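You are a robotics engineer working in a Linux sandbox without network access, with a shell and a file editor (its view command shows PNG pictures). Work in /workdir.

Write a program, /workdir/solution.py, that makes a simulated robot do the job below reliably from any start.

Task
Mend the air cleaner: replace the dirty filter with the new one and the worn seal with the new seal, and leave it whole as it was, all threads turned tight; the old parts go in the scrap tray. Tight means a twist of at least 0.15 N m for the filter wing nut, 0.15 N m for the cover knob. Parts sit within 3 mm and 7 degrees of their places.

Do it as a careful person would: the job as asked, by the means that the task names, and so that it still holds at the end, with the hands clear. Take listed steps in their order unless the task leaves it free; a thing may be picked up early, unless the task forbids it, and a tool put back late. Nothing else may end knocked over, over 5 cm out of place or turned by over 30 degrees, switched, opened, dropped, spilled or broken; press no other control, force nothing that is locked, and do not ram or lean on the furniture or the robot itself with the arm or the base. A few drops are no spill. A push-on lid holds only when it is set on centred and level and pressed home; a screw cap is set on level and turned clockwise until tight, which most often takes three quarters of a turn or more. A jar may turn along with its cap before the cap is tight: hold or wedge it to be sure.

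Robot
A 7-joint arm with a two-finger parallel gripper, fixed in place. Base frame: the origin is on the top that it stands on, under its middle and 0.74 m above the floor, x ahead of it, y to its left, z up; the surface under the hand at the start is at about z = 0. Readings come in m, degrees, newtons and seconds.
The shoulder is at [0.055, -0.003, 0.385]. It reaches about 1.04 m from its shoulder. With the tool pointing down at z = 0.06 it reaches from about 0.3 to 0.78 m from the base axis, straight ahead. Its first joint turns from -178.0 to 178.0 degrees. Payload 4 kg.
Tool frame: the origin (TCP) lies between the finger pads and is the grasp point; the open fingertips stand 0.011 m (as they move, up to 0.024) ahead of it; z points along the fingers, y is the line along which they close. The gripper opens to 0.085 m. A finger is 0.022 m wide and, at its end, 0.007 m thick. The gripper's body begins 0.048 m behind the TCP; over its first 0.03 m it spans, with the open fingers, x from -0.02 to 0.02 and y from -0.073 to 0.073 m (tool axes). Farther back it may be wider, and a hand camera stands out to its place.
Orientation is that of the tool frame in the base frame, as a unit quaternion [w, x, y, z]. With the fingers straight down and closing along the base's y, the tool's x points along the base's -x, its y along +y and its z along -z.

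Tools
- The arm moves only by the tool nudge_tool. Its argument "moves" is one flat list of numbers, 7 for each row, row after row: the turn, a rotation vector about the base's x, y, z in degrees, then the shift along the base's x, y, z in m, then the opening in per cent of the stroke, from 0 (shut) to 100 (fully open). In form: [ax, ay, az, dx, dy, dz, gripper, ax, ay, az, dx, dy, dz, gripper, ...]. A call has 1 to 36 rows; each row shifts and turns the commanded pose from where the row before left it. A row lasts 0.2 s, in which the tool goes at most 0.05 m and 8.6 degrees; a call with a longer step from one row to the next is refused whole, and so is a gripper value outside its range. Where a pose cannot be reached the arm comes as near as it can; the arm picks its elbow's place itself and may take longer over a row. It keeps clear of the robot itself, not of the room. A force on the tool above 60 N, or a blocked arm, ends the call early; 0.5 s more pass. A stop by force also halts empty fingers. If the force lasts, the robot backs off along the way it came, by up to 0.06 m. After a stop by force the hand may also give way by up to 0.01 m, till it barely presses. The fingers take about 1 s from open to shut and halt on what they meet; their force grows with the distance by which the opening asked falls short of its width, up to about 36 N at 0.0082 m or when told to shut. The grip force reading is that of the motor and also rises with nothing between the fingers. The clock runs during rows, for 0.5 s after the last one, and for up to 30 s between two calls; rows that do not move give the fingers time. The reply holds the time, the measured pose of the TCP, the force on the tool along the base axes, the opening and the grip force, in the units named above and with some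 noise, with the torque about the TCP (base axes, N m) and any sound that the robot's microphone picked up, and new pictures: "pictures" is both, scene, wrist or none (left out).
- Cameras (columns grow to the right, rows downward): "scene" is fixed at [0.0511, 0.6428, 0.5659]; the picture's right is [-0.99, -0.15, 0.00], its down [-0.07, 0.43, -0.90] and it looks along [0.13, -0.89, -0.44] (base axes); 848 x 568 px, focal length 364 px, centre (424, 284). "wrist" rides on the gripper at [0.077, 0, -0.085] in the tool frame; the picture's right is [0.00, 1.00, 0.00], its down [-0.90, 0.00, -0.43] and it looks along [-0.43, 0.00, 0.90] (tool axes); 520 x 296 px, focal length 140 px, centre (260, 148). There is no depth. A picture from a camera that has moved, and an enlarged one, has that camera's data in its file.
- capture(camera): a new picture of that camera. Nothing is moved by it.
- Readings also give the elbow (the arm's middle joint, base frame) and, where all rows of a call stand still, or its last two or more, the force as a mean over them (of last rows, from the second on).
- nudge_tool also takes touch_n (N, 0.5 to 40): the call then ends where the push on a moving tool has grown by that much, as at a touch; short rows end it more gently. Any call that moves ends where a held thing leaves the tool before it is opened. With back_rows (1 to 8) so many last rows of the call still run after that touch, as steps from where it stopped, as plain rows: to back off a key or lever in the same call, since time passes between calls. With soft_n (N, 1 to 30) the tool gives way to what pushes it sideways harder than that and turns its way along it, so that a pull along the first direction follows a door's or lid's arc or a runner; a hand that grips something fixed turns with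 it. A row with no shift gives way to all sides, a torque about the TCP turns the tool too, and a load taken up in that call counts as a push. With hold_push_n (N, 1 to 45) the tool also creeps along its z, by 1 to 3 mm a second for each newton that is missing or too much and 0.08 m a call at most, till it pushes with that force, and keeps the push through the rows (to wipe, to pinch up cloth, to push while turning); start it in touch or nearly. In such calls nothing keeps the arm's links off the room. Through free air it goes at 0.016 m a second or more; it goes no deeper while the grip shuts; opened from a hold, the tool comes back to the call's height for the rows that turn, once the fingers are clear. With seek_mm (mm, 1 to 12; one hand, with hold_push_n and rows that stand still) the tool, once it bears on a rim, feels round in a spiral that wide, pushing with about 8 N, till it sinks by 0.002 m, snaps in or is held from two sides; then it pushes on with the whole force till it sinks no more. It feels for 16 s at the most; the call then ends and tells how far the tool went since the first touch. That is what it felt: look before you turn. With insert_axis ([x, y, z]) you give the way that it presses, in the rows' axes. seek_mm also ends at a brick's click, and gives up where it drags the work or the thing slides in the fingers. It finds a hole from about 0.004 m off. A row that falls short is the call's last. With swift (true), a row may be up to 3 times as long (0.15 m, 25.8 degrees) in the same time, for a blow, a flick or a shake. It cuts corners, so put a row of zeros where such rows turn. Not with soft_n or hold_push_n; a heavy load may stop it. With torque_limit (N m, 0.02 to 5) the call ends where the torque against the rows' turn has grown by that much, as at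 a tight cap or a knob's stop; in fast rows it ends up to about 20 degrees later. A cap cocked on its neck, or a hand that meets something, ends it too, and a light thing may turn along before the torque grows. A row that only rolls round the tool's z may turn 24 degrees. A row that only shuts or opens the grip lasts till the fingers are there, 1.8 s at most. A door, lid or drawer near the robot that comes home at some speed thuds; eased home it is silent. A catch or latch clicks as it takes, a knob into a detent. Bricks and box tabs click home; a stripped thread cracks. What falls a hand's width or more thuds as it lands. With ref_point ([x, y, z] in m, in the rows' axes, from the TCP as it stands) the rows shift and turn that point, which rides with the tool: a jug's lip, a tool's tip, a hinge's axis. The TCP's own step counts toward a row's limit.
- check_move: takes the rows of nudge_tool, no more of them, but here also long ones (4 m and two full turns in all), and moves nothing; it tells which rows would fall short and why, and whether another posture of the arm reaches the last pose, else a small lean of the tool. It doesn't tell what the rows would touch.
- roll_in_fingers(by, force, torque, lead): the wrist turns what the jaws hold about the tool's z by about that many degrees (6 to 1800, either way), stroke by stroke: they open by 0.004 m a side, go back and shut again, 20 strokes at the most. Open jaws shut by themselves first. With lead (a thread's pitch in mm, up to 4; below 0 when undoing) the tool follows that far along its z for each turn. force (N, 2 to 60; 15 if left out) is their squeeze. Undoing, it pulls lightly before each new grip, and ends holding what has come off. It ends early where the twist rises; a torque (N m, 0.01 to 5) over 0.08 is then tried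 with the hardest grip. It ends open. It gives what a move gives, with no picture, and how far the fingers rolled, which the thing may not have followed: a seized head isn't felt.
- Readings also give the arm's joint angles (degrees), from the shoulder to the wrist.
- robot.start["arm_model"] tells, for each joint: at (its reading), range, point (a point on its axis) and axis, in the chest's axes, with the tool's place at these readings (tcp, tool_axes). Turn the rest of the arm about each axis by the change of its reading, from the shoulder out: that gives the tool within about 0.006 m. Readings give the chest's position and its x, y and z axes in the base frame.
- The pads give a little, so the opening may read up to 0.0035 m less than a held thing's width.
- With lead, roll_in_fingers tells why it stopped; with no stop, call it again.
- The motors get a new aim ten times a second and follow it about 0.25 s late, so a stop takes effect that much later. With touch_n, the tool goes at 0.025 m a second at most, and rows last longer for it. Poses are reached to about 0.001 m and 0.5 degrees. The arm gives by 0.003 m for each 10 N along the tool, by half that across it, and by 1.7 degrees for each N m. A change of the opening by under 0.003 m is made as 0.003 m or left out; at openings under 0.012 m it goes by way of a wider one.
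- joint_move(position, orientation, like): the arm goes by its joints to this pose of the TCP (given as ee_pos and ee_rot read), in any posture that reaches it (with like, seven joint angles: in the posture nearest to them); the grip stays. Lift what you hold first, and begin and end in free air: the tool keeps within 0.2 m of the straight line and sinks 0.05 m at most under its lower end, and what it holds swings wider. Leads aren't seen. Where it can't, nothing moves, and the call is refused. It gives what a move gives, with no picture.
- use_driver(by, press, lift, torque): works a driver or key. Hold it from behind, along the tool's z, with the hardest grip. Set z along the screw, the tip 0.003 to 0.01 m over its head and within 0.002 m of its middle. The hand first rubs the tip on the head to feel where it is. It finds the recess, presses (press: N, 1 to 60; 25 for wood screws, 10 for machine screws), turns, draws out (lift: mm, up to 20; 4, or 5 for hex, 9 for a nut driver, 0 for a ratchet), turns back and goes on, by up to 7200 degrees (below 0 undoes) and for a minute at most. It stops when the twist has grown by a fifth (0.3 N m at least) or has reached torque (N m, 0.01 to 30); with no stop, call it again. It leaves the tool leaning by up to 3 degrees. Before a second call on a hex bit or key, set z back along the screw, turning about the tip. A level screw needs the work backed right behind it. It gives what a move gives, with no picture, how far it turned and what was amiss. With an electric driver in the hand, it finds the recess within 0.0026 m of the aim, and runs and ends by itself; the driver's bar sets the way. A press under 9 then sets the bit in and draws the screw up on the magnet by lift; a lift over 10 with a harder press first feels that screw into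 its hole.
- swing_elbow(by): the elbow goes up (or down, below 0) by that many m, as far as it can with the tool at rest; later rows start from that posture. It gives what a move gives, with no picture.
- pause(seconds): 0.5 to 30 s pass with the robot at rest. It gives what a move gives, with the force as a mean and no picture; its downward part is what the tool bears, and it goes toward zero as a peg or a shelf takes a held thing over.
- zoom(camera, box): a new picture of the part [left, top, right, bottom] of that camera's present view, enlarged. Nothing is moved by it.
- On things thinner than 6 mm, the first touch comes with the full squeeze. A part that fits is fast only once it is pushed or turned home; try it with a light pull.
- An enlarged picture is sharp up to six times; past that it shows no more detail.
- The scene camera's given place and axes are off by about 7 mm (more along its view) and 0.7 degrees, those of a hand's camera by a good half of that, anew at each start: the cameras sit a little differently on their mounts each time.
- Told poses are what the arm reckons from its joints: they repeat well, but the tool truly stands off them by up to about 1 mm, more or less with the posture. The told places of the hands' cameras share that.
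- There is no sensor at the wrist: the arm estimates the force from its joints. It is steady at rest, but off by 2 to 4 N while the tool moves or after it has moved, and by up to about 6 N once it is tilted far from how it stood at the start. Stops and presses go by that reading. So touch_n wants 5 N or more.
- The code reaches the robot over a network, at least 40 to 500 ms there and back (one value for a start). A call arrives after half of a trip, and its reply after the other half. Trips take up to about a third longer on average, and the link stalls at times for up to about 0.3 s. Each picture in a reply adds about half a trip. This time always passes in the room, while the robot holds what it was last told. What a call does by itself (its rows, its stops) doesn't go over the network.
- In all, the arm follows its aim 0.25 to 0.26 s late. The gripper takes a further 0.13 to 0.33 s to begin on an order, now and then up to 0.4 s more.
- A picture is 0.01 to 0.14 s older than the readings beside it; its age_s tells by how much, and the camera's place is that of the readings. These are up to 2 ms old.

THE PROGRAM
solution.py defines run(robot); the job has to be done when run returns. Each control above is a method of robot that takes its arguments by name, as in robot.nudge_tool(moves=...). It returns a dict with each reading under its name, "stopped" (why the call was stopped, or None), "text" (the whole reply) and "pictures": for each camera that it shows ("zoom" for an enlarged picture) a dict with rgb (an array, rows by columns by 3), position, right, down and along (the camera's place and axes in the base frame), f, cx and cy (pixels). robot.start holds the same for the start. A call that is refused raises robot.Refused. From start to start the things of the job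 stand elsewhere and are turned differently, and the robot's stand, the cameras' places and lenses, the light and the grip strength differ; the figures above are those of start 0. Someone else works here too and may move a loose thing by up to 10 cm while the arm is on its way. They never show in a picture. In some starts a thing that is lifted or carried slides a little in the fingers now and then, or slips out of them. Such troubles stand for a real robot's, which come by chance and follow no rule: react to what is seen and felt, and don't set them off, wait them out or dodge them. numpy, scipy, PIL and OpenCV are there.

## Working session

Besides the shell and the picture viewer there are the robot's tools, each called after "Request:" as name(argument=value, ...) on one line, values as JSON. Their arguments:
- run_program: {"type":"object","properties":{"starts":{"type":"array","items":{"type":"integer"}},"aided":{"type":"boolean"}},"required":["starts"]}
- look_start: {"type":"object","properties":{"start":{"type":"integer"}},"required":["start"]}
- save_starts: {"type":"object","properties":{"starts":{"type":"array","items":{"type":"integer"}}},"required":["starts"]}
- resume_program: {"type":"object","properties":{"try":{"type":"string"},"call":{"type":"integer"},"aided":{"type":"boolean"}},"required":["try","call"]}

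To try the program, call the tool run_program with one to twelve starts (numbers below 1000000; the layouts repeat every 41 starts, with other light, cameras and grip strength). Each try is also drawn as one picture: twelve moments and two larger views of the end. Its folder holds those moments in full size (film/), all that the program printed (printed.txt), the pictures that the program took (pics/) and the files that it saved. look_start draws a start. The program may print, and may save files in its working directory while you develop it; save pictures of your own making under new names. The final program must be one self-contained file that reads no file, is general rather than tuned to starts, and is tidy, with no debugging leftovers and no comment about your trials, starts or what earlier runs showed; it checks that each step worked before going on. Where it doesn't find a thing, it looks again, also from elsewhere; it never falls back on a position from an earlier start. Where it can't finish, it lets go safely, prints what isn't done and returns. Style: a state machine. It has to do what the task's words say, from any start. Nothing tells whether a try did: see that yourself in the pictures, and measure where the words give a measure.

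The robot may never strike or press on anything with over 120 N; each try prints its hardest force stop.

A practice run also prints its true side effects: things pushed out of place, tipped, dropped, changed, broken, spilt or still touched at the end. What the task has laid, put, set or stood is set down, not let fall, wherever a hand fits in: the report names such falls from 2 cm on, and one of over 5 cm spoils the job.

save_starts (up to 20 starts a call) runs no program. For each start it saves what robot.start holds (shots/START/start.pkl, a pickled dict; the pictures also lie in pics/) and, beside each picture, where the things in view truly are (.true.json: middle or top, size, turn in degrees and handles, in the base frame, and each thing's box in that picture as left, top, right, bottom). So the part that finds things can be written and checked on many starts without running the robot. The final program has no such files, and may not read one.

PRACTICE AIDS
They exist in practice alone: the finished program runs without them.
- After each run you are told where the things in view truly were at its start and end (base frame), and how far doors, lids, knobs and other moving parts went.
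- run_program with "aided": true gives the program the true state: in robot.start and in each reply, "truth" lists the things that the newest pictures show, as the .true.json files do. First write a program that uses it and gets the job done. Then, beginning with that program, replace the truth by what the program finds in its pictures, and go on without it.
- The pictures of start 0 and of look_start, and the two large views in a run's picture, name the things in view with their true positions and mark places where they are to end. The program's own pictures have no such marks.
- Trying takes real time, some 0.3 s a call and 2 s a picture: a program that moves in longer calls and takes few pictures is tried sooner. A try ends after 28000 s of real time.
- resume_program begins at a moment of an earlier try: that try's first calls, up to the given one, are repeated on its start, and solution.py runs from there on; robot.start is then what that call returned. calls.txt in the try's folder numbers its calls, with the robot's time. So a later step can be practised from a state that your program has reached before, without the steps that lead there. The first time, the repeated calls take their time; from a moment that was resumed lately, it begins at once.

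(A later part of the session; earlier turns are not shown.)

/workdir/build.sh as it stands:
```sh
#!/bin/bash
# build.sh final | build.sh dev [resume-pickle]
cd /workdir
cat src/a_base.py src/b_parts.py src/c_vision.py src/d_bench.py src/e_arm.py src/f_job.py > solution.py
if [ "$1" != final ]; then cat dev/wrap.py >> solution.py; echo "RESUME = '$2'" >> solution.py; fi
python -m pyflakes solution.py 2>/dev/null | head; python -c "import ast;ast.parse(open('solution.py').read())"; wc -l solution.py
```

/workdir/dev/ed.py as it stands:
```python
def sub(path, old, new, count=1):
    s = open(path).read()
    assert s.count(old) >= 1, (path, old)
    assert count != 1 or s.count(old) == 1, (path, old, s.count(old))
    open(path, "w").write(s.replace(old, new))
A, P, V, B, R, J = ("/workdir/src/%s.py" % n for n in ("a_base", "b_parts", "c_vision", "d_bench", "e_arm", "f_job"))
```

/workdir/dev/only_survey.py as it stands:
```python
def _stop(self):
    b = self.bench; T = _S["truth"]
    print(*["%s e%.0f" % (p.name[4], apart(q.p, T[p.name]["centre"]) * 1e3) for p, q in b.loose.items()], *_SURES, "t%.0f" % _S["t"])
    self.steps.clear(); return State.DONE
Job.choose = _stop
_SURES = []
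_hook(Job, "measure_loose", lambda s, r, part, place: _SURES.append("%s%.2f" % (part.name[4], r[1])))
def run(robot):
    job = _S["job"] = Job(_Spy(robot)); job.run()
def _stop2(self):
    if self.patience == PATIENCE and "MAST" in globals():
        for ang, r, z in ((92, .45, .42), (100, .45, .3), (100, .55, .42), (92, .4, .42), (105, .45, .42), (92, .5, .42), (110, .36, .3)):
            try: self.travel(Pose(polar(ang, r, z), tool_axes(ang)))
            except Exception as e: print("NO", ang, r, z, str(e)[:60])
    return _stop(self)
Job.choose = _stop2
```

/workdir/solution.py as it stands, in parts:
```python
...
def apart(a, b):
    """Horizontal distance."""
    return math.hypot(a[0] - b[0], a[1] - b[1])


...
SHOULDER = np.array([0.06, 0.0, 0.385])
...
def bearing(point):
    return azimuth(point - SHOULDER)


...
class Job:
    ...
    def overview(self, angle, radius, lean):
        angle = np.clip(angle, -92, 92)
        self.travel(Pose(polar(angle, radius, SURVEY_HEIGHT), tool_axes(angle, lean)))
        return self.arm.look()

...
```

```bash
cd /workdir; sed -n 1,420p src/f_job.py
```

```text
# ---------------------------------------------------------------------------------------------
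# The job
# ---------------------------------------------------------------------------------------------

class Goal(Enum):
    ASIDE = "set aside"
    TRAY = "put in the scrap tray"
    STUD = "fitted"


class State(Enum):
    SURVEY = auto()         # map the bench and find the things
    CHOOSE = auto()         # pick the state that brings the present step on
    LOOK_AHEAD = auto()     # see where the part is to go, while the hand is empty
    UNSCREW = auto()
    LIFT_OFF = auto()       # draw a part off the stud
    PICK_UP = auto()        # take an upright part from the bench
    SET_DOWN = auto()
    FIT = auto()            # put a part on the stud
    PRESS = auto()
    TIGHTEN = auto()
    CHECK = auto()          # look whether the part is where it belongs
    RECOVER = auto()        # after a setback
    FIND = auto()           # look for a part that fell or was moved
    RESCUE = auto()         # take a part that lies tipped, perched or hemmed in
    TIP_UP = auto()         # push a lying nut back on to its foot
    LAY_ASIDE = auto()      # put it on a free place, as upright as can be
    WITHDRAW = auto()
    DONE = auto()


STEPS = ((KNOB, Goal.ASIDE), (COVER, Goal.ASIDE), (NUT, Goal.ASIDE),
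         (DIRTY_FILTER, Goal.TRAY), (WORN_SEAL, Goal.TRAY),
         (NEW_SEAL, Goal.STUD), (NEW_FILTER, Goal.STUD), (NUT, Goal.STUD), (COVER, Goal.STUD), (KNOB, Goal.STUD))

PATIENCE = 24           # setbacks and rescues that the whole job may have
OVERHEAD = 0.30         # clear over all that stands on the bench
PASSING_HEIGHT = 0.165  # clear over the cleaner; the empty hand travels no lower
CARRY_HEIGHT = 0.05     # clear over the tray; a load travels this low wherever there is room
LEANS = (-35, 55)       # how far the hand can lean close over the bench
TIGHT = 0.28            # N m: the 0.15 asked for, and the error of the reading
GIVE = 1.7              # degrees that the arm gives for each N m
PRESS_OPENING = 0.02
# How the edge of the shut fingers goes to tip the nut up: (distance before the rim it turns over, height).
TIPPING_PATH = ((0.034, 0.012), (0.009, 0.012), (0.006, 0.0143), (0.003, 0.0155), (0.0, 0.016), (-0.008, 0.016))


def righting_lean(grip):
    """The lean of the hand that holds a part most nearly upright, with the tool at `grip` on it."""
    return math.degrees(math.atan2(grip.R[2, 0], -grip.R[2, 2]))


class Job:
    def __init__(self, robot):
        self.arm, self.bench = Arm(robot), Bench()
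        self.steps = list(STEPS)
        self.patience, self.trouble = PATIENCE, None
        self.setbacks = 0       # of the present step
        self.places = []        # where its part may go
        self.grip = None        # the tool's pose in the frame of the part that it holds
        self.held_width = 0.0
        self.last_place = None  # of a part that is lost
        self.push = []          # the tool poses that are to tip the nut up
        self.laid_axis = UP     # the way that the top of the part last laid aside pointed
        self.wound = 0.0        # how far the part being tightened has been turned

    @property
    def part(self):
        return self.steps[0][0]

    @property
    def goal(self):
        return self.steps[0][1]

    def run(self):
        state = State.SURVEY
        while state is not State.DONE:
            try:
                state = getattr(self, state.name.lower())()
            except (Setback, ValueError, cv2.error, self.arm.robot.Refused) as trouble:
                self.setbacks, self.patience, self.trouble = self.setbacks + 1, self.patience - 1, trouble
                state = (State.DONE if state is State.WITHDRAW else
                         State.RECOVER if self.patience > 0 else State.WITHDRAW)
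        for part, goal in self.steps:
            print(f"Not done: the {part.name} is not {goal.value}.")
        print(f"Stopped by: {self.trouble}" if self.steps else "The air cleaner is mended.")

    def next_step(self):
        self.steps.pop(0)
        self.setbacks, self.wound = 0, 0.0
        return State.CHOOSE

    def lose(self, place):
        """Note that the part is no longer known to be anywhere."""
        if self.part in self.bench.stack:
            self.bench.stack.remove(self.part)
        self.bench.loose.pop(self.part, None)
        self.grip, self.last_place = None, at_height(place, 0)

    # -- Getting about ------------------------------------------------------------------------

    def bulk(self):
        """Points on the hand and on what it holds, in the tool frame."""
        if self.grip is None:
            return hand_points(self.arm.opening)
        return np.vstack([hand_points(round(self.held_width + 0.015, 3)),
                          self.grip.inverse().apply(envelope(self.part))])

    def lowest(self, hand):
        """How far the hand and its load reach below the TCP."""
        return -(self.bulk() @ hand.R[2]).min()

    def floor_under(self, hand):
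        """This tool pose at the least height at which the hand travels."""
        least = self.lowest(hand) + (PASSING_HEIGHT if self.grip is None else CARRY_HEIGHT)
        return Pose(at_height(hand.p, max(hand.p[2], least)), hand.R)

    def route(self, target):
        """Poses from over the present one to over the target, at heights that leave ample room."""
        start, points, solids = self.arm.aim, self.bulk(), self.bench.solids()
        knots, heights = swing(start, target, self.arm.roll), []
        for knot in knots:
            low = self.floor_under(knot if self.grip is None else Pose(at_height(knot.p, 0), knot.R))
            options = []
            for lift in np.arange(0, 0.42 - min(low.p[2], 0.3), 0.02):
                cost = self.bench.awkwardness(low.moved(UP * lift), points, solids)
                options.append((cost + 4 * lift, low.p[2] + lift))
                if cost < 0.1:
                    break
            heights.append(min(options)[1])
        heights = ndimage.maximum_filter1d(heights, 3)
        heights[[0, -1]] = np.maximum(heights[[0, -1]], (start.p[2], target.p[2]))
        along = np.cumsum([0] + [apart(a.p, b.p) + 0.001 * abs(wrap(a.yaw - b.yaw))
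                                 for a, b in zip(knots, knots[1:])])
        heights = (heights - abs(along - along[:, None])).max(1)
        return [Pose(at_height(knot.p, z), knot.R) for knot, z in zip(knots, heights)]

    def travel(self, target):
        arm = self.arm
        if apart(arm.aim.p, target.p) > 0.02 or np.linalg.norm(turn_between(arm.aim, target)) > 10:
            self.cross(target)
            if arm.wrist_reversed and lean_of(target) < 10 and self.grip is None:
                arm.reset_posture()
                self.cross(target)
            arm.raise_elbow()
        arm.settle(target)

    def cross(self, target):
        first, *across = self.route(target)
        for knots in ([first], across, [self.floor_under(target)]):
            self.arm.glide(knots, FAST if self.grip is None else CARRY)

    def easiest(self, options):
        """Of (cost, tool pose) options the cheapest that the arm can get to."""
        ranked = sorted((option for option in options if option[0] < Bench.BLOCKED), key=lambda option: option[0])
        for _, hand in ranked[:3] + ranked[3:24:2]:
            knots = self.route(hand)
            if self.arm.can_follow(knots[:-1:len(knots) // 20 + 1] + [knots[-1], hand]):
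                return hand
        raise Setback("no pose of the hand reaches the place")

    def grasps(self, grip, places, without, yaws=None):
        """(cost, tool pose) for each heading in which the tool can stand at `grip` over one of these places."""
        points, options = self.bulk(), []
        for place in places:
            solids = [solid for solid in self.bench.solids(without) if solid.top > place[2] + 0.005]
            heading = bearing(place)
            for turn in np.arange(-150, 151, 15) if yaws is None else wrap(yaws - heading):
                hand = Pose(place, rot_z(heading + turn)) @ grip
                cost = max(self.bench.awkwardness(hand.moved(UP * lift), points, solids) for lift in (0, 0.05, 0.12))
                options.append((cost + (turn / 150) ** 2 + 0.1 * abs(wrap(hand.yaw - self.arm.aim.yaw)) / 180, hand))
        return options

    def square_to(self, pose):
        """The headings in which the pads lie flat on a part, or None if any will do."""
        return pose.yaw + np.arange(0, 360, self.part.period) if self.part.period else None

    def best_grip(self, source, without):
        """The grip that suits both taking the part from this place and leaving it where it is to go."""
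        ends = ([source], without), (self.places, (self.part, PAN) if self.goal is Goal.STUD else (self.part,))
        best = None
        for rank, lean in enumerate(self.part.leans):
            grip = grip_on(self.part, lean)
            cost = 0.15 * rank + sum(min(cost for cost, _ in self.grasps(grip, *end)) for end in ends)
            if best is None or cost < best[0]:
                best = cost, grip
            if cost < 0.15 * (rank + 1):
                break
        return best[1]

    def peek(self, point, distance=0.0, slant=0):
        """Bring the camera over a point, if it can be with the hand leaning by about `slant`."""
        points, solids, options = self.bulk(), self.bench.solids(), []
        for lean, turn in itertools.product((0, 15, 30, 45), range(-150, 151, 30)):
            axes = tool_axes(bearing(point) + turn, lean)
            height = max(PASSING_HEIGHT + self.lowest(Pose(point, axes)), distance)
            eye = axes @ (self.arm.seat.p - (0.01, 0, 0))
            sight = tool_axes(bearing(point) + turn, 0.6 * lean)[:, 2]
            hand = Pose(point + sight * (height + eye[2] - point[2]) / sight[2] - eye, axes)
            options.append((self.bench.awkwardness(hand, points, solids) + abs(lean - slant) / 30 + (turn / 150) ** 2,
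                            hand))
        self.travel(self.easiest(options))

    # -- Finding things -----------------------------------------------------------------------

    def overview(self, angle, radius, lean):
        angle = np.clip(angle, -92, 92)
        self.travel(Pose(polar(angle, radius, SURVEY_HEIGHT), tool_axes(angle, lean)))
        return self.arm.look()

    def look_round(self, point):
        """Views of a point's wider surroundings from four sides, and from the scene camera."""
        angle, far = bearing(point), np.clip(apart(point, SHOULDER) + 0.05, 0.52, 0.62)
        return [self.overview(*where) for where in ((angle, 0.36, 10), (angle - 30, 0.42, 15),
                                                    (angle, far, 28), (angle + 30, 0.42, 15))]

    def sweep(self):
        """Views of the whole bench."""
        side = 1 if bearing(self.arm.pose.p) > 0 else -1
        return [self.overview(side * angle, 0.45, 18) for angle in range(90, -91, -30)]

    def calibrate(self, spot):
        """Look at the cover from four sides to learn how the wrist camera sits and how it shows colours."""
        views, heading = [], bearing(spot)
        self.peek(spot, OVERHEAD)
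        view = self.arm.close_up(at_height(spot, 0.09), 0.12)
        cover = measure_standing(view, COVER, spot, 0.05)[0]
        if not looks_right(view, COVER, cover):
            raise Setback("the air cleaner is not where it seemed to be")
        for turn, back, height in ((0, 0, OVERHEAD), (0, 0.11, 0.22), (-90, 0, 0.20), (90, 0, 0.20)):
            axes = tool_axes(heading + turn)
            self.travel(Pose(at_height(cover.p, height) - back * axes[:, 0], axes))
            views.append(self.arm.close_up(at_height(cover.p, 0.09), 0.075))
        self.rise(OVERHEAD)
        seat, place, sure = calibrate_seat(views, self.arm.seat, cover.p)
        if sure < SURE:
            raise Setback("the cover does not look as it should")
        self.arm.seat, self.bench.stud = seat, at_height(place, 0)
        self.arm.gains = self.arm.gains * white_balance(views, self.bench.stud)

    def single_out(self, part, views, scene):
        """Look closely, from high up, at the likely places of a new part.  True if it stands at one of them."""
        grid, score = self.bench.likelihood(part, views + [scene])
        for _ in range(3):
            place, best = grid.best(score)
            if best < 0.25:
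                break
            views.append(self.overview(bearing(place), 0.45, 18))
            pose, sure = self.measure_loose(part, place)
            if sure > SURE:
                self.bench.loose[part] = pose
                return True
            score[grid.distance(place) < 2 * part.radius] = -1
        return False

    def chart(self, views, scene):
        """Find the new parts and the tray in these views and map the rest.  True if all were found."""
        bench = self.bench
        bench.loose, bench.tray = {}, None
        for view in views:
            view.reseat(self.arm.seat)
        bench.chart_bare(views)
        if not all(self.single_out(part, views, scene) for part in (NEW_SEAL, NEW_FILTER)):
            return False
        bench.chart_bare(views)
        tray, score = tray_match([view.without(bench.solids()) for view in views], Grid((0.25, 0), (0.9, 1.05), 0.008))
        if score < 0.55:
            return False
        bench.tray = tray
        bench.chart_room(views)
        return True

    def look_down_on(self, point):
        self.peek(point, 0.32)
        return [self.arm.close_up(point, 0.25)]

    def search(self, part, near, perches=()):
        """Yield ever less likely places of a part that is not where it was: on the bench, or on other things."""
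        rejected = []
        for around, look in ((near, lambda: self.look_down_on(near)), (None, lambda: self.look_round(near)),
                             (None, self.sweep)):
            grid, score = self.bench.likelihood(part, look(), around)
            for _ in range(3):
                for place in rejected:
                    score[grid.distance(place) < min(part.radius + 0.015, 0.04)] = -1
                place, best = grid.best(score)
                if best > 0.25:
                    yield place
                    rejected.append(place)
            if around is near:
                yield from (place for place in perches if apart(place, near) < 0.15)
        yield from (place for place in perches if apart(place, near) >= 0.15)

    def measure_stud(self, expected):
        """Measure where the cleaner stands, from where the hand is.  Returns the view, or None.

        Where it is expected, a rough likeness will do, as something may lie on it or sit askew.
        """
        bench = self.bench
        for within in (0.02, 0.004):
            view = self.arm.close_up(at_height(bench.stud, 0.06), 0.07)
            if COVER in bench.stack:
                pose, sure = measure_standing(view, COVER, at_height(bench.stud, COVER.seat), within)
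            else:
                pose, sure = measure_standing(view, PAN, bench.stud, within)
            shift = apart(pose.p, bench.stud)
            if sure < SURE:
                return view if expected and sure > SURE / 2 and shift < 0.008 else None
            bench.stud = at_height(pose.p, 0)
            if shift < 0.008:
                return view
            self.peek(bench.stud)
        return None

    def sight_stud(self):
        """Go and see exactly where the cleaner stands, following it if it was moved."""
        shown = COVER if COVER in self.bench.stack else PAN
        last = self.bench.stud
        for place in itertools.chain([last], self.search(shown, last)):
            self.bench.stud = place
            self.peek(place)
            view = self.measure_stud(place is last)
            if view:
                return view
        self.bench.stud = last
        raise Setback("the air cleaner is not to be found")

    def on_stud(self, view):
        """The pose of the part if this view shows it on the stud, seated or resting loosely."""
        part, stud = self.part, self.bench.stud
        places = [at_height(stud, level) for level in {part.seat, part.seat + part.free_run}]
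        pose, sure = max((measure_standing(view, part, place, 0.004) for place in places),
                         key=lambda found: found[1] + 0.1 * (found[0].p[2] == part.seat))
        if sure < SURE:
            pose, sure = measure_fallen(view, part, places, 0.004)
        return pose if sure > SURE and apart(pose.p, stud) < 0.006 and pose.tilt < 15 else None

    def sight_fitted(self):
        pose = self.on_stud(self.sight_stud())
        if pose is None:
            self.lose(self.bench.stud)
            raise Setback(f"the {self.part.name} is not to be seen on the cleaner")
        return pose

    def measure_loose(self, part, place):
        """Measure a part that stands near this place, from where the hand is."""
        view = self.arm.close_up(place + UP * part.height / 2, part.radius + 0.03)
        return measure_standing(view.without(self.bench.parts((part,))), part, place, 0.025)

    def sight_fallen(self, place):
        """Go and see how the part lies near this place: its pose if one look is clear or two agree, else None."""
        part, found = self.part, []
        solids = [solid for solid in self.bench.solids((part,)) if solid.radius > part.radius]
        solids.append(self.bench.plate(self.bench.plate_yaw))
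        for lean in (0, 30, 15):
            self.peek(place, 0.15 + part.height, lean)
            model, levels = part, self.bench.supports(part, place)
            if part.snag and apart(place, self.bench.stud) < 0.035:
                model = dataclasses.replace(part, tilts=(*part.tilts, part.snag[1]))
                levels = np.union1d(levels, part.snag[0])
            view = self.arm.close_up(at_height(place, np.mean(levels)), part.radius + 0.04)
            pose, sure = measure_fallen(view, model, [at_height(place, level) for level in levels], 0.025, solids)
            middle = pose.apply(UP * part.height / 2)
            if sure > (0.62 if pose.tilt < 8 and part is not NUT else 0.8) and apart(middle, place) < 0.012:
                return pose
            for other_sure, other_middle, other in found:
                if np.linalg.norm(middle - other_middle) < 0.006 and max(sure, other_sure) > part.evidence:
                    return pose if sure > other_sure else other
            found.append((sure, middle, pose))
            best, middle, _ = max(found, key=lambda look: look[0])
            if best < (SURE / 2 if lean == 0 else SURE):
                break
            place = at_height(middle, 0)
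        return None

    def sight_tray(self):
        bench = self.bench
        self.peek(bench.tray.p, 0.25)
        for attempt in range(3):
            views = [self.arm.look()] if attempt == 0 else self.look_round(bench.tray.p)
            views = [view.without(bench.solids((Goal.TRAY, DIRTY_FILTER, WORN_SEAL))) for view in views]
            pose, score = tray_match(views, Grid(bench.tray.p, 0.25, 0.004), bench.tray.p)
            if score > 0.55 and apart(pose.p, bench.tray.p) < 0.12:
                bench.tray = pose
                return
        raise Setback("the scrap tray is not to be found")

    def holding(self):
        return self.grip is not None and self.arm.clasps and self.arm.width > self.held_width - SLIP

    def check_hold(self, fresh=False):
        """Make sure that the part is in the fingers, and note how it sits there."""
        part, expected = self.part, self.grip.inverse()
        view = self.arm.close_up(self.arm.pose.apply(expected.apply(UP * part.height * 0.7)), part.radius + 0.015)
        held, sure = measure_held(view, part, expected, fresh)
        if not self.holding() or sure < SURE / 2:
            raise Setback(f"the {part.name} does not sit in the fingers")
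        if sure > SURE:
            axes = tool_axes(0, righting_lean(held.inverse()))
            self.grip = Pose(-axes @ held.p, axes)

    # -- Handling -----------------------------------------------------------------------------

    def held_at(self, place, yaw=None):
        """The tool pose that holds the part upright with its underside at this place."""
        return Pose(place, rot_z(self.arm.aim.yaw if yaw is None else yaw)) @ self.grip

    def underside(self):
        return (self.arm.pose @ self.grip.inverse()).p

    def reach_down(self, hand, clear, slack=0.003):
        """Lower the open hand round a part, feeling its way from `clear` above the pose on."""
        self.arm.settle(hand.moved(UP * clear))
        if self.arm.feel(hand, 0.005) and self.arm.pose.p[2] > hand.p[2] + slack:
            raise Setback(f"the fingers are stopped on their way round the {self.part.name}")

    def close_on(self, grip, anyhow=False):
        arm, part = self.arm, self.part
```

```bash
cd /workdir; grep -n "def tool_axes" -A10 src/a_base.py; grep -n "SURVEY_HEIGHT" src/*.py; grep -n "def survey" -A40 src/f_job.py; grep -n "def close_up" -A25 src/e_arm.py
```

```text
111:def tool_axes(yaw, lean=0.0):
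112-    """Fingers down with the camera towards `yaw`; a lean swings them that way, the camera up."""
113-    return rot_z(yaw) @ rot_y(-lean) @ np.diag([1.0, -1.0, -1.0])
114-
115-
116-def lean_of(pose):
117-    return math.degrees(math.atan2(pose.R[2, 0], -pose.R[2, 2]))
118-
119-
120-def bearing(point):
121-    return azimuth(point - SHOULDER)
src/e_arm.py:8:SURVEY_HEIGHT = 0.42    # well over all that stands on the bench
src/e_arm.py:204:            self.go(Pose(polar(angle, 0.45, SURVEY_HEIGHT), tool_axes(self.aim.yaw, 10)), FAST)
src/f_job.py:210:        self.travel(Pose(polar(angle, radius, SURVEY_HEIGHT), tool_axes(angle, lean)))
src/f_job.py:585:        arm.go(Pose(polar(np.clip(bearing(arm.aim.p), -90, 90), 0.45, SURVEY_HEIGHT), arm.aim.R), FAST)
582:    def survey(self):
583-        arm, bench = self.arm, self.bench
584-        arm.grip(STROKE)
585-        arm.go(Pose(polar(np.clip(bearing(arm.aim.p), -90, 90), 0.45, SURVEY_HEIGHT), arm.aim.R), FAST)
586-        views = self.sweep() if self.setbacks else [self.overview(bearing(arm.aim.p), 0.4, 12)]
587-        scene = arm.look_from_scene()
588-        views += self.look_round(bench.spot(COVER, views + [scene])[0])
589-        spot, score = bench.spot(COVER, views)
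590-        if score < 0.5:
591-            raise Setback("the air cleaner is not to be found")
592-        bench.stud = spot
593-        self.calibrate(at_height(spot, COVER.seat))
594-        if not self.chart(views, scene) and not self.chart(views + self.sweep(), arm.look_from_scene()):
595-            raise Setback("the new parts and the tray are not all to be found")
596-        return State.CHOOSE
597-
598-    def choose(self):
599-        bench = self.bench
600-        if not self.steps or self.patience <= 0:
601-            return State.WITHDRAW
602-        part, goal = self.steps[0]
603-        if part in bench.stack and goal is Goal.STUD:
604-            return State.TIGHTEN if part.lead else State.CHECK if part is NEW_SEAL else State.PRESS
605-        if part in bench.stack:
606-            return State.LOOK_AHEAD
607-        if part not in bench.loose:
608-            return State.FIND
609-        if (goal is Goal.ASIDE and bench.stands_free(part)) or (goal is Goal.TRAY and bench.lies_in_tray(part)):
610-            return self.next_step()
611-        return State.LOOK_AHEAD if bench.stands_free(part) else State.RESCUE
612-
613-    def look_ahead(self):
614-        part, bench = self.part, self.bench
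615-        if self.goal is Goal.STUD:
616-            self.sight_stud()
617-            self.places = [at_height(bench.stud, part.seat)]
618-        elif self.goal is Goal.TRAY:
619-            self.sight_tray()
620-            self.places = bench.tray_places(part)
621-        else:
622-            self.places = [self.free_place()]
224:    def close_up(self, point, half):
225-        """An enlarged wrist view that reaches `half` above and below a point."""
226-        x, y, depth = (self.pose @ self.seat).inverse().apply(point)
227-        size = np.array(self.lens["rgb"].shape[1::-1])
228-        reach = size / size[1] * np.clip(self.lens["f"] * half / depth, 25, size[1] / 2)
229-        middle = np.array([self.lens["cx"], self.lens["cy"]]) + self.lens["f"] * np.array([x, y]) / depth
230-        middle = np.clip(middle, reach, size - reach)
231-        reply = self.robot.zoom(camera="wrist", box=[int(edge) for edge in (*(middle - reach), *(middle + reach))])
232-        return self.view(reply["pictures"]["zoom"])
```

```bash
cd /workdir/dev && cat > p29.py <<'E'
from ed import *
sub(J, """            views.append(self.overview(bearing(place), 0.45, 18))
""", """            out = np.interp(apart(place, SHOULDER), (0.58, 0.8), (0, 1))
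            views.append(self.overview(bearing(place), 0.45 + 0.17 * out, 18 + 10 * out))
""")
E
python p29.py; cd ..; ./build.sh dev && cat dev/only_survey.py >> solution.py
```

```text
2235 solution.py
```

Request:
run_program(starts=[328,259,257,258,255,325,323,25,1,2,3,4], aided=true)

```text
start 328: the program ran to its end; ended at 63 s after 40 calls; force stops 0; side effects: none; picture: runs/072_start328/film.png
truly, at the start (base frame, m): air cleaner base middle [0.548, -0.338, 0.069], turned -85.0 degrees; new seal middle [0.861, -0.509, 0.005], turned -123.0 degrees; new filter middle [0.816, -0.404, 0.024], turned -158.0 degrees; air cleaner cover middle [0.548, -0.338, 0.079], turned -85.0 degrees; cover knob middle [0.548, -0.338, 0.139], turned -85.0 degrees; scrap tray top [0.396, -0.085, 0.004], turned -45.0 degrees; air cleaner leaflet middle [0.776, -0.094, 0.133], turned -52.0 degrees; scrap tray middle [0.396, -0.085, 0.015], turned -45.0 degrees
truly, at the end (base frame, m): air cleaner base middle [0.548, -0.338, 0.069], turned -85.0 degrees; new seal middle [0.861, -0.509, 0.005], turned -123.0 degrees; new filter middle [0.816, -0.404, 0.024], turned -158.0 degrees; air cleaner cover middle [0.548, -0.338, 0.079], turned -85.0 degrees; cover knob middle [0.548, -0.338, 0.139], turned -85.0 degrees; scrap tray top [0.396, -0.085, 0.004], turned -45.0 degrees; air cleaner leaflet middle [0.776, -0.094, 0.133], turned -52.0 degrees
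s e0 f e1 s0.92 f0.82 t62
The air cleaner is mended.

start 259: the program ran to its end; ended at 63 s after 43 calls; force stops 0; side effects: none; picture: runs/072_start259/film.png
truly, at the start (base frame, m): air cleaner base middle [0.481, -0.261, 0.069], turned -44.0 degrees; new seal middle [0.758, -0.559, 0.005], turned -173.0 degrees; new filter middle [0.663, -0.318, 0.024], turned 69.0 degrees; air cleaner cover middle [0.481, -0.261, 0.079], turned -44.0 degrees; cover knob middle [0.481, -0.261, 0.139], turned -44.0 degrees; scrap tray top [0.361, -0.05, 0.004], turned -45.0 degrees; scrap tray middle [0.361, -0.05, 0.015], turned -45.0 degrees; air cleaner leaflet middle [0.799, -0.093, 0.133], turned -29.0 degrees
truly, at the end (base frame, m): air cleaner base middle [0.481, -0.261, 0.069], turned -44.0 degrees; new seal middle [0.758, -0.559, 0.005], turned -173.0 degrees; new filter middle [0.663, -0.318, 0.024], turned 69.0 degrees; air cleaner cover middle [0.481, -0.261, 0.079], turned -44.0 degrees; cover knob middle [0.481, -0.261, 0.139], turned -44.0 degrees; scrap tray top [0.361, -0.05, 0.004], turned -45.0 degrees
s e2 f e2 s0.85 f0.71 t63
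The air cleaner is mended.

start 257: the program ran to its end; ended at 74 s after 39 calls; force stops 0; side effects: none; picture: runs/072_start257/film.png
truly, at the start (base frame, m): air cleaner base middle [0.595, -0.208, 0.069], turned -41.0 degrees; new seal middle [0.799, -0.355, 0.005], turned -29.0 degrees; new filter middle [0.483, -0.373, 0.024], turned 40.0 degrees; air cleaner cover middle [0.595, -0.208, 0.079], turned -41.0 degrees; cover knob middle [0.595, -0.208, 0.139], turned -41.0 degrees; scrap tray top [0.396, -0.085, 0.004], turned -45.0 degrees; scrap tray middle [0.396, -0.085, 0.015], turned -45.0 degrees; air cleaner leaflet middle [0.764, -0.056, 0.133], turned -57.0 degrees
truly, at the end (base frame, m): air cleaner base middle [0.595, -0.208, 0.069], turned -41.0 degrees; new seal middle [0.799, -0.355, 0.005], turned -29.0 degrees; new filter middle [0.483, -0.373, 0.024], turned 40.0 degrees; air cleaner cover middle [0.595, -0.208, 0.079], turned -41.0 degrees; cover knob middle [0.595, -0.208, 0.139], turned -41.0 degrees; scrap tray top [0.396, -0.085, 0.004], turned -45.0 degrees
s e2 f e2 s0.83 f0.73 t73
The air cleaner is mended.

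start 258: the program ran to its end; ended at 66 s after 41 calls; force stops 0; side effects: none; picture: runs/072_start258/film.png
truly, at the start (base frame, m): air cleaner base middle [0.517, -0.158, 0.069], turned -13.0 degrees; new seal middle [0.805, -0.316, 0.005], turned 143.0 degrees; new filter middle [0.678, -0.287, 0.024], turned -162.0 degrees; air cleaner cover middle [0.517, -0.158, 0.079], turned -13.0 degrees; cover knob middle [0.517, -0.158, 0.139], turned -13.0 degrees; scrap tray top [0.325, -0.014, 0.004], turned -45.0 degrees; air cleaner leaflet middle [0.733, 0.058, 0.133], turned -51.0 degrees; oil bottle middle [0.343, 0.534, 0.109], turned -57.0 degrees
truly, at the end (base frame, m): air cleaner base middle [0.517, -0.158, 0.069], turned -13.0 degrees; new seal middle [0.805, -0.316, 0.005], turned 143.0 degrees; new filter middle [0.678, -0.287, 0.024], turned -162.0 degrees; air cleaner cover middle [0.517, -0.158, 0.079], turned -13.0 degrees; cover knob middle [0.517, -0.158, 0.139], turned -13.0 degrees; scrap tray top [0.325, -0.014, 0.004], turned -45.0 degrees
s e0 f e1 s0.88 f0.80 t65
The air cleaner is mended.

start 255: the program ran to its end; ended at 66 s after 44 calls; force stops 0; side effects: none; picture: runs/072_start255/film.png
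truly, at the start (base frame, m): air cleaner base middle [0.459, 0.238, 0.069], turned -87.0 degrees; new seal middle [0.643, 0.224, 0.005], turned 54.0 degrees; new filter middle [0.791, 0.313, 0.024], turned -162.0 degrees; air cleaner cover middle [0.459, 0.238, 0.079], turned -87.0 degrees; cover knob middle [0.459, 0.238, 0.139], turned -87.0 degrees; scrap tray top [0.19, 0.22, 0.004], turned 0.0 degrees; air cleaner leaflet middle [0.418, 0.505, 0.133], turned -19.0 degrees; scrap tray middle [0.19, 0.22, 0.015], turned 0.0 degrees
truly, at the end (base frame, m): air cleaner base middle [0.459, 0.238, 0.069], turned -87.0 degrees; new seal middle [0.643, 0.224, 0.005], turned 54.0 degrees; new filter middle [0.791, 0.313, 0.024], turned -162.0 degrees; air cleaner cover middle [0.459, 0.238, 0.079], turned -87.0 degrees; cover knob middle [0.459, 0.238, 0.139], turned -87.0 degrees; scrap tray top [0.19, 0.22, 0.004], turned 0.0 degrees
s e1 f e3 s0.87 f0.69 t66
The air cleaner is mended.

start 325: the program ran to its end; ended at 63 s after 43 calls; force stops 0; side effects: none; picture: runs/072_start325/film.png
truly, at the start (base frame, m): air cleaner base middle [0.543, -0.399, 0.069], turned -53.0 degrees; new seal middle [0.776, -0.289, 0.005], turned -73.0 degrees; new filter middle [0.612, -0.29, 0.024], turned -139.0 degrees; air cleaner cover middle [0.543, -0.399, 0.079], turned -53.0 degrees; cover knob middle [0.543, -0.399, 0.139], turned -53.0 degrees; scrap tray top [0.325, -0.085, 0.004], turned -45.0 degrees; air cleaner leaflet middle [0.612, 0.023, 0.133], turned -51.0 degrees; scrap tray middle [0.325, -0.085, 0.015], turned -45.0 degrees
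truly, at the end (base frame, m): air cleaner base middle [0.543, -0.399, 0.069], turned -53.0 degrees; new seal middle [0.776, -0.289, 0.005], turned -73.0 degrees; new filter middle [0.612, -0.29, 0.024], turned -139.0 degrees; air cleaner cover middle [0.543, -0.399, 0.079], turned -53.0 degrees; cover knob middle [0.543, -0.399, 0.139], turned -53.0 degrees; scrap tray top [0.325, -0.085, 0.004], turned -45.0 degrees; air cleaner leaflet middle [0.612, 0.023, 0.133], turned -51.0 degrees
s e3 f e3 s0.88 f0.88 t63
The air cleaner is mended.

start 323: the program ran to its end; ended at 91 s after 49 calls; force stops 0; side effects: none; picture: runs/072_start323/film.png
truly, at the start (base frame, m): air cleaner base middle [0.407, -0.005, 0.069], turned -93.0 degrees; new seal middle [0.181, 0.11, 0.005], turned 82.0 degrees; new filter middle [0.031, -0.257, 0.024], turned -75.0 degrees; air cleaner cover middle [0.407, -0.005, 0.079], turned -93.0 degrees; cover knob middle [0.407, -0.005, 0.139], turned -93.0 degrees; scrap tray top [0.516, 0.205, 0.004], turned -135.0 degrees; air cleaner leaflet middle [0.636, -0.144, 0.133], turned -143.0 degrees
truly, at the end (base frame, m): air cleaner base middle [0.407, -0.005, 0.069], turned -93.0 degrees; new seal middle [0.181, 0.11, 0.005], turned 82.0 degrees; new filter middle [0.031, -0.257, 0.024], turned -75.0 degrees; air cleaner cover middle [0.407, -0.005, 0.079], turned -93.0 degrees; cover knob middle [0.407, -0.005, 0.139], turned -93.0 degrees; scrap tray top [0.516, 0.205, 0.004], turned -135.0 degrees
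s e2 f e1 s0.87 f0.00 f0.91 t90
The air cleaner is mended.

start 25: the program ran to its end; ended at 71 s after 46 calls; force stops 0; side effects: none; picture: runs/072_start25/film.png
truly, at the start (base frame, m): air cleaner base middle [0.163, 0.548, 0.069], turned -87.0 degrees; new seal middle [0.194, 0.193, 0.005], turned -7.0 degrees; new filter middle [0.297, 0.427, 0.024], turned -178.0 degrees; air cleaner cover middle [0.163, 0.548, 0.079], turned -87.0 degrees; cover knob middle [0.163, 0.548, 0.139], turned -87.0 degrees; scrap tray top [0.22, 0.81, 0.004], turned -90.0 degrees
truly, at the end (base frame, m): air cleaner base middle [0.163, 0.548, 0.069], turned -87.0 degrees; new seal middle [0.194, 0.193, 0.005], turned -7.0 degrees; new filter middle [0.297, 0.427, 0.024], turned -178.0 degrees; air cleaner cover middle [0.163, 0.548, 0.079], turned -87.0 degrees; cover knob middle [0.163, 0.548, 0.139], turned -87.0 degrees; scrap tray top [0.22, 0.81, 0.004], turned -90.0 degrees; air cleaner leaflet middle [0.456, 0.599, 0.133], turned -94.0 degrees
s e1 f e1 s0.89 f0.95 t70
The air cleaner is mended.

start 1: the program ran to its end; ended at 67 s after 44 calls; force stops 0; side effects: none; picture: runs/072_start1/film.png
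truly, at the start (base frame, m): air cleaner base middle [0.221, -0.435, 0.069], turned -58.0 degrees; new seal middle [0.338, -0.714, 0.005], turned -31.0 degrees; new filter middle [0.206, -0.607, 0.024], turned -58.0 degrees; air cleaner cover middle [0.221, -0.435, 0.079], turned -58.0 degrees; cover knob middle [0.221, -0.435, 0.139], turned -58.0 degrees; scrap tray top [0.22, -0.19, 0.004], turned -90.0 degrees; air cleaner leaflet middle [0.5, -0.52, 0.133], turned -94.0 degrees; scrap tray middle [0.22, -0.19, 0.015], turned -90.0 degrees
truly, at the end (base frame, m): air cleaner base middle [0.221, -0.435, 0.069], turned -58.0 degrees; new seal middle [0.338, -0.714, 0.005], turned -31.0 degrees; new filter middle [0.206, -0.607, 0.024], turned -58.0 degrees; air cleaner cover middle [0.221, -0.435, 0.079], turned -58.0 degrees; cover knob middle [0.221, -0.435, 0.139], turned -58.0 degrees; scrap tray top [0.22, -0.19, 0.004], turned -90.0 degrees
s e3 f e1 s0.95 f0.83 t66
The air cleaner is mended.

start 2: the program ran to its end; ended at 60 s after 44 calls; force stops 0; side effects: none; picture: runs/072_start2/film.png
truly, at the start (base frame, m): air cleaner base middle [0.502, -0.225, 0.069], turned -67.0 degrees; new seal middle [0.677, -0.317, 0.005], turned -108.0 degrees; new filter middle [0.561, -0.43, 0.024], turned -93.0 degrees; air cleaner cover middle [0.502, -0.225, 0.079], turned -67.0 degrees; cover knob middle [0.502, -0.225, 0.139], turned -67.0 degrees; scrap tray top [0.361, -0.05, 0.004], turned -45.0 degrees
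truly, at the end (base frame, m): air cleaner base middle [0.502, -0.225, 0.069], turned -67.0 degrees; new seal middle [0.677, -0.317, 0.005], turned -108.0 degrees; new filter middle [0.561, -0.43, 0.024], turned -93.0 degrees; air cleaner cover middle [0.502, -0.225, 0.079], turned -67.0 degrees; cover knob middle [0.502, -0.225, 0.139], turned -67.0 degrees; scrap tray top [0.361, -0.05, 0.004], turned -45.0 degrees
s e1 f e1 s0.94 f0.85 t60
The air cleaner is mended.

start 3: the program ran to its end; ended at 70 s after 45 calls; force stops 0; side effects: none; picture: runs/072_start3/film.png
truly, at the start (base frame, m): air cleaner base middle [0.133, 0.45, 0.069], turned 68.0 degrees; new seal middle [0.262, 0.546, 0.005], turned 151.0 degrees; new filter middle [0.367, 0.345, 0.024], turned -76.0 degrees; air cleaner cover middle [0.133, 0.45, 0.079], turned 68.0 degrees; cover knob middle [0.133, 0.45, 0.139], turned 68.0 degrees; scrap tray top [0.014, 0.255, 0.004], turned 45.0 degrees; scrap tray middle [0.014, 0.255, 0.015], turned 45.0 degrees; air cleaner leaflet middle [0.062, 0.709, 0.133], turned 35.0 degrees; oil bottle middle [-0.534, 0.272, 0.109], turned 33.0 degrees
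truly, at the end (base frame, m): air cleaner base middle [0.133, 0.45, 0.069], turned 68.0 degrees; new seal middle [0.262, 0.546, 0.005], turned 151.0 degrees; new filter middle [0.367, 0.345, 0.024], turned -76.0 degrees; air cleaner cover middle [0.133, 0.45, 0.079], turned 68.0 degrees; cover knob middle [0.133, 0.45, 0.139], turned 68.0 degrees; scrap tray top [0.014, 0.255, 0.004], turned 45.0 degrees
s e1 f e1 s0.98 f0.67 t69
The air cleaner is mended.

start 4: the program ran to its end; ended at 59 s after 43 calls; force stops 0; side effects: none; picture: runs/072_start4/film.png
truly, at the start (base frame, m): air cleaner base middle [0.444, -0.382, 0.069], turned -59.0 degrees; new seal middle [0.772, -0.266, 0.005], turned -94.0 degrees; new filter middle [0.681, -0.307, 0.024], turned -34.0 degrees; air cleaner cover middle [0.444, -0.382, 0.079], turned -59.0 degrees; cover knob middle [0.444, -0.382, 0.139], turned -59.0 degrees; scrap tray top [0.396, -0.085, 0.004], turned -45.0 degrees
truly, at the end (base frame, m): air cleaner base middle [0.444, -0.382, 0.069], turned -59.0 degrees; new seal middle [0.772, -0.266, 0.005], turned -94.0 degrees; new filter middle [0.681, -0.307, 0.024], turned -34.0 degrees; air cleaner cover middle [0.444, -0.382, 0.079], turned -59.0 degrees; cover knob middle [0.444, -0.382, 0.139], turned -59.0 degrees; scrap tray top [0.396, -0.085, 0.004], turned -45.0 degrees
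s e1 f e1 s0.86 f0.80 t59
The air cleaner is mended.
```

Request:
run_program(starts=[2055,2056,2057,2058,2060,2064,2065,2066,2067,2068,2069,2070], aided=true)

```text
start 2055: the program ran to its end; ended at 77 s after 46 calls; force stops 0; side effects: none; picture: runs/073_start2055/film.png
truly, at the start (base frame, m): air cleaner base middle [0.544, -0.29, 0.069], turned -39.0 degrees; new seal middle [0.444, -0.429, 0.005], turned -160.0 degrees; new filter middle [0.585, -0.565, 0.024], turned 162.0 degrees; air cleaner cover middle [0.544, -0.29, 0.079], turned -39.0 degrees; cover knob middle [0.544, -0.29, 0.139], turned -39.0 degrees; scrap tray top [0.361, -0.12, 0.004], turned -45.0 degrees; air cleaner leaflet middle [0.718, -0.111, 0.133], turned -65.0 degrees; scrap tray middle [0.361, -0.12, 0.015], turned -45.0 degrees
truly, at the end (base frame, m): air cleaner base middle [0.544, -0.29, 0.069], turned -39.0 degrees; new seal middle [0.444, -0.429, 0.005], turned -160.0 degrees; new filter middle [0.585, -0.565, 0.024], turned 162.0 degrees; air cleaner cover middle [0.544, -0.29, 0.079], turned -39.0 degrees; cover knob middle [0.544, -0.29, 0.139], turned -39.0 degrees; scrap tray top [0.361, -0.12, 0.004], turned -45.0 degrees
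s e1 f e1 s0.94 f0.95 t76
The air cleaner is mended.

start 2056: the program ran to its end; ended at 68 s after 40 calls; force stops 0; side effects: none; picture: runs/073_start2056/film.png
truly, at the start (base frame, m): air cleaner base middle [0.464, -0.322, 0.069], turned -28.0 degrees; new seal middle [0.86, -0.451, 0.005], turned -123.0 degrees; new filter middle [0.639, -0.482, 0.024], turned -158.0 degrees; air cleaner cover middle [0.464, -0.322, 0.079], turned -28.0 degrees; cover knob middle [0.464, -0.322, 0.139], turned -28.0 degrees; scrap tray top [0.325, -0.085, 0.004], turned -45.0 degrees; air cleaner leaflet middle [0.595, -0.065, 0.133], turned -42.0 degrees; scrap tray middle [0.325, -0.085, 0.015], turned -45.0 degrees
truly, at the end (base frame, m): air cleaner base middle [0.464, -0.322, 0.069], turned -28.0 degrees; new seal middle [0.86, -0.451, 0.005], turned -123.0 degrees; new filter middle [0.639, -0.482, 0.024], turned -158.0 degrees; air cleaner cover middle [0.464, -0.322, 0.079], turned -28.0 degrees; cover knob middle [0.464, -0.322, 0.139], turned -28.0 degrees; scrap tray top [0.325, -0.085, 0.004], turned -45.0 degrees
s e1 f e2 s0.88 f0.73 t67
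The air cleaner is mended.

start 2057: the program ran to its end; ended at 75 s after 42 calls; force stops 0; side effects: none; picture: runs/073_start2057/film.png
truly, at the start (base frame, m): air cleaner base middle [0.382, -0.326, 0.069], turned 30.0 degrees; new seal middle [0.744, -0.432, 0.005], turned -164.0 degrees; new filter middle [0.664, -0.375, 0.024], turned -146.0 degrees; air cleaner cover middle [0.382, -0.326, 0.079], turned 30.0 degrees; cover knob middle [0.382, -0.326, 0.139], turned 30.0 degrees; scrap tray top [0.396, -0.085, 0.004], turned -45.0 degrees
truly, at the end (base frame, m): air cleaner base middle [0.382, -0.326, 0.069], turned 30.0 degrees; new seal middle [0.744, -0.432, 0.005], turned -164.0 degrees; new filter middle [0.664, -0.375, 0.024], turned -146.0 degrees; air cleaner cover middle [0.382, -0.326, 0.079], turned 30.0 degrees; cover knob middle [0.382, -0.326, 0.139], turned 30.0 degrees; scrap tray top [0.396, -0.085, 0.004], turned -45.0 degrees
s e1 f e1 s0.78 f0.81 t74
The air cleaner is mended.

start 2058: the program ran to its end; ended at 67 s after 44 calls; force stops 0; side effects: none; picture: runs/073_start2058/film.png
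truly, at the start (base frame, m): air cleaner base middle [0.237, 0.59, 0.069], turned -81.0 degrees; new seal middle [0.287, 0.262, 0.005], turned -171.0 degrees; new filter middle [0.101, 0.433, 0.024], turned -140.0 degrees; air cleaner cover middle [0.237, 0.59, 0.079], turned -81.0 degrees; cover knob middle [0.237, 0.59, 0.139], turned -81.0 degrees; scrap tray top [0.516, 0.629, 0.004], turned -135.0 degrees; air cleaner leaflet middle [0.484, 0.207, 0.133], turned -134.0 degrees
truly, at the end (base frame, m): air cleaner base middle [0.237, 0.59, 0.069], turned -81.0 degrees; new seal middle [0.287, 0.262, 0.005], turned -171.0 degrees; new filter middle [0.101, 0.433, 0.024], turned -140.0 degrees; air cleaner cover middle [0.237, 0.59, 0.079], turned -81.0 degrees; cover knob middle [0.237, 0.59, 0.139], turned -81.0 degrees; scrap tray top [0.516, 0.629, 0.004], turned -135.0 degrees
s e1 f e1 s0.80 f0.67 t66
The air cleaner is mended.

start 2060: the program ran to its end; ended at 67 s after 44 calls; force stops 0; side effects: none; picture: runs/073_start2060/film.png
truly, at the start (base frame, m): air cleaner base middle [0.562, -0.238, 0.069], turned -8.0 degrees; new seal middle [0.65, -0.402, 0.005], turned 178.0 degrees; new filter middle [0.603, -0.53, 0.024], turned 92.0 degrees; air cleaner cover middle [0.562, -0.238, 0.079], turned -8.0 degrees; cover knob middle [0.562, -0.238, 0.139], turned -8.0 degrees; scrap tray top [0.325, -0.085, 0.004], turned -45.0 degrees
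truly, at the end (base frame, m): air cleaner base middle [0.562, -0.238, 0.069], turned -8.0 degrees; new seal middle [0.65, -0.402, 0.005], turned 178.0 degrees; new filter middle [0.603, -0.53, 0.024], turned 92.0 degrees; air cleaner cover middle [0.562, -0.238, 0.079], turned -8.0 degrees; cover knob middle [0.562, -0.238, 0.139], turned -8.0 degrees; scrap tray top [0.325, -0.085, 0.004], turned -45.0 degrees
s e1 f e2 s0.88 f0.86 t66
The air cleaner is mended.

start 2064: the program ran to its end; ended at 57 s after 42 calls; force stops 0; side effects: none; picture: runs/073_start2064/film.png
truly, at the start (base frame, m): air cleaner base middle [0.208, 0.575, 0.069], turned -73.0 degrees; new seal middle [0.18, 0.264, 0.005], turned 163.0 degrees; new filter middle [0.321, 0.393, 0.024], turned -129.0 degrees; air cleaner cover middle [0.208, 0.575, 0.079], turned -73.0 degrees; cover knob middle [0.208, 0.575, 0.139], turned -73.0 degrees; air cleaner leaflet middle [0.571, 0.59, 0.133], turned -95.0 degrees
truly, at the end (base frame, m): air cleaner base middle [0.208, 0.575, 0.069], turned -73.0 degrees; new seal middle [0.18, 0.264, 0.005], turned 163.0 degrees; new filter middle [0.321, 0.393, 0.024], turned -129.0 degrees; air cleaner cover middle [0.208, 0.575, 0.079], turned -73.0 degrees; cover knob middle [0.208, 0.575, 0.139], turned -73.0 degrees; scrap tray top [0.22, 0.81, 0.004], turned -90.0 degrees
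s e1 f e2 s0.89 f0.87 t57
The air cleaner is mended.

start 2065: the program ran to its end; ended at 57 s after 40 calls; force stops 0; side effects: none; picture: runs/073_start2065/film.png
truly, at the start (base frame, m): air cleaner base middle [0.461, 0.2, 0.069], turned -7.0 degrees; new seal middle [0.737, 0.039, 0.005], turned 6.0 degrees; new filter middle [0.705, 0.166, 0.024], turned -125.0 degrees; air cleaner cover middle [0.461, 0.2, 0.079], turned -7.0 degrees; cover knob middle [0.461, 0.2, 0.139], turned -7.0 degrees; scrap tray top [0.19, 0.22, 0.004], turned 0.0 degrees
truly, at the end (base frame, m): air cleaner base middle [0.461, 0.2, 0.069], turned -7.0 degrees; new seal middle [0.737, 0.039, 0.005], turned 6.0 degrees; new filter middle [0.705, 0.166, 0.024], turned -125.0 degrees; air cleaner cover middle [0.461, 0.2, 0.079], turned -7.0 degrees; cover knob middle [0.461, 0.2, 0.139], turned -7.0 degrees; scrap tray top [0.19, 0.22, 0.004], turned 0.0 degrees
s e0 f e2 s0.93 f0.84 t57
The air cleaner is mended.

start 2066: the program ran to its end; ended at 82 s after 46 calls; force stops 0; side effects: none; picture: runs/073_start2066/film.png
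truly, at the start (base frame, m): air cleaner base middle [0.461, 0.258, 0.069], turned 82.0 degrees; new seal middle [0.611, 0.116, 0.005], turned 134.0 degrees; new filter middle [0.638, 0.317, 0.024], turned -2.0 degrees; air cleaner cover middle [0.461, 0.258, 0.079], turned 82.0 degrees; cover knob middle [0.461, 0.258, 0.139], turned 82.0 degrees; scrap tray top [0.19, 0.22, 0.004], turned 0.0 degrees
truly, at the end (base frame, m): air cleaner base middle [0.461, 0.258, 0.069], turned 82.0 degrees; new seal middle [0.611, 0.116, 0.005], turned 134.0 degrees; new filter middle [0.638, 0.317, 0.024], turned -2.0 degrees; air cleaner cover middle [0.461, 0.258, 0.079], turned 82.0 degrees; cover knob middle [0.461, 0.258, 0.139], turned 82.0 degrees; scrap tray top [0.19, 0.22, 0.004], turned 0.0 degrees; air cleaner leaflet middle [0.502, 0.512, 0.133], turned 1.0 degrees
s e1 f e1 s0.90 f0.90 t81
The air cleaner is mended.

start 2067: the program ran to its end; ended at 51 s after 39 calls; force stops 0; side effects: none; picture: runs/073_start2067/film.png
truly, at the start (base frame, m): air cleaner base middle [0.169, -0.408, 0.069], turned -100.0 degrees; new seal middle [0.025, -0.493, 0.005], turned -121.0 degrees; new filter middle [0.213, -0.709, 0.024], turned -43.0 degrees; air cleaner cover middle [0.169, -0.408, 0.079], turned -100.0 degrees; cover knob middle [0.169, -0.408, 0.139], turned -100.0 degrees; scrap tray top [0.22, -0.19, 0.004], turned -90.0 degrees
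truly, at the end (base frame, m): air cleaner base middle [0.169, -0.408, 0.069], turned -100.0 degrees; new seal middle [0.025, -0.493, 0.005], turned -121.0 degrees; new filter middle [0.213, -0.709, 0.024], turned -43.0 degrees; air cleaner cover middle [0.169, -0.408, 0.079], turned -100.0 degrees; cover knob middle [0.169, -0.408, 0.139], turned -100.0 degrees; scrap tray top [0.22, -0.19, 0.004], turned -90.0 degrees; air cleaner leaflet middle [0.442, -0.483, 0.133], turned -86.0 degrees
s e1 f e1 s0.95 f0.65 t51
The air cleaner is mended.

start 2068: the program ran to its end; ended at 67 s after 46 calls; force stops 0; side effects: none; picture: runs/073_start2068/film.png
truly, at the start (base frame, m): air cleaner base middle [0.567, -0.257, 0.069], turned -95.0 degrees; new seal middle [0.712, -0.591, 0.005], turned 127.0 degrees; new filter middle [0.826, -0.41, 0.024], turned 40.0 degrees; air cleaner cover middle [0.567, -0.257, 0.079], turned -95.0 degrees; cover knob middle [0.567, -0.257, 0.139], turned -95.0 degrees; scrap tray top [0.396, -0.085, 0.004], turned -45.0 degrees; air cleaner leaflet middle [0.714, 0.018, 0.133], turned -61.0 degrees; scrap tray middle [0.396, -0.085, 0.015], turned -45.0 degrees
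truly, at the end (base frame, m): air cleaner base middle [0.567, -0.257, 0.069], turned -95.0 degrees; new seal middle [0.712, -0.591, 0.005], turned 127.0 degrees; new filter middle [0.826, -0.41, 0.024], turned 40.0 degrees; air cleaner cover middle [0.567, -0.257, 0.079], turned -95.0 degrees; cover knob middle [0.567, -0.257, 0.139], turned -95.0 degrees; scrap tray top [0.396, -0.085, 0.004], turned -45.0 degrees
s e2 f e3 s0.78 f0.75 t66
The air cleaner is mended.

start 2069: the program ran to its end; ended at 64 s after 45 calls; force stops 0; side effects: none; picture: runs/073_start2069/film.png
truly, at the start (base frame, m): air cleaner base middle [0.463, -0.324, 0.069], turned -93.0 degrees; new seal middle [0.448, -0.537, 0.005], turned 76.0 degrees; new filter middle [0.621, -0.421, 0.024], turned -177.0 degrees; air cleaner cover middle [0.463, -0.324, 0.079], turned -93.0 degrees; cover knob middle [0.463, -0.324, 0.139], turned -93.0 degrees; scrap tray top [0.29, -0.12, 0.004], turned -45.0 degrees; air cleaner leaflet middle [0.642, -0.075, 0.133], turned -59.0 degrees; scrap tray middle [0.29, -0.12, 0.015], turned -45.0 degrees
truly, at the end (base frame, m): air cleaner base middle [0.463, -0.324, 0.069], turned -93.0 degrees; new seal middle [0.448, -0.537, 0.005], turned 76.0 degrees; new filter middle [0.621, -0.421, 0.024], turned -177.0 degrees; air cleaner cover middle [0.463, -0.324, 0.079], turned -93.0 degrees; cover knob middle [0.463, -0.324, 0.139], turned -93.0 degrees; scrap tray top [0.29, -0.12, 0.004], turned -45.0 degrees; air cleaner leaflet middle [0.642, -0.075, 0.133], turned -59.0 degrees
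s e1 f e0 s0.92 f0.90 t64
The air cleaner is mended.

start 2070: the program ran to its end; ended at 57 s after 43 calls; force stops 0; side effects: none; picture: runs/073_start2070/film.png
truly, at the start (base frame, m): air cleaner base middle [0.402, -0.295, 0.069], turned -92.0 degrees; new seal middle [0.774, -0.412, 0.005], turned 120.0 degrees; new filter middle [0.87, -0.32, 0.024], turned -113.0 degrees; air cleaner cover middle [0.402, -0.295, 0.079], turned -92.0 degrees; cover knob middle [0.402, -0.295, 0.139], turned -92.0 degrees; scrap tray top [0.325, -0.014, 0.004], turned -45.0 degrees
truly, at the end (base frame, m): air cleaner base middle [0.402, -0.295, 0.069], turned -92.0 degrees; new seal middle [0.774, -0.412, 0.005], turned 120.0 degrees; new filter middle [0.87, -0.32, 0.024], turned -113.0 degrees; air cleaner cover middle [0.402, -0.295, 0.079], turned -92.0 degrees; cover knob middle [0.402, -0.295, 0.139], turned -92.0 degrees; scrap tray top [0.325, -0.014, 0.004], turned -45.0 degrees
s e2 f e3 s0.90 f0.93 t57
The air cleaner is mended.
```

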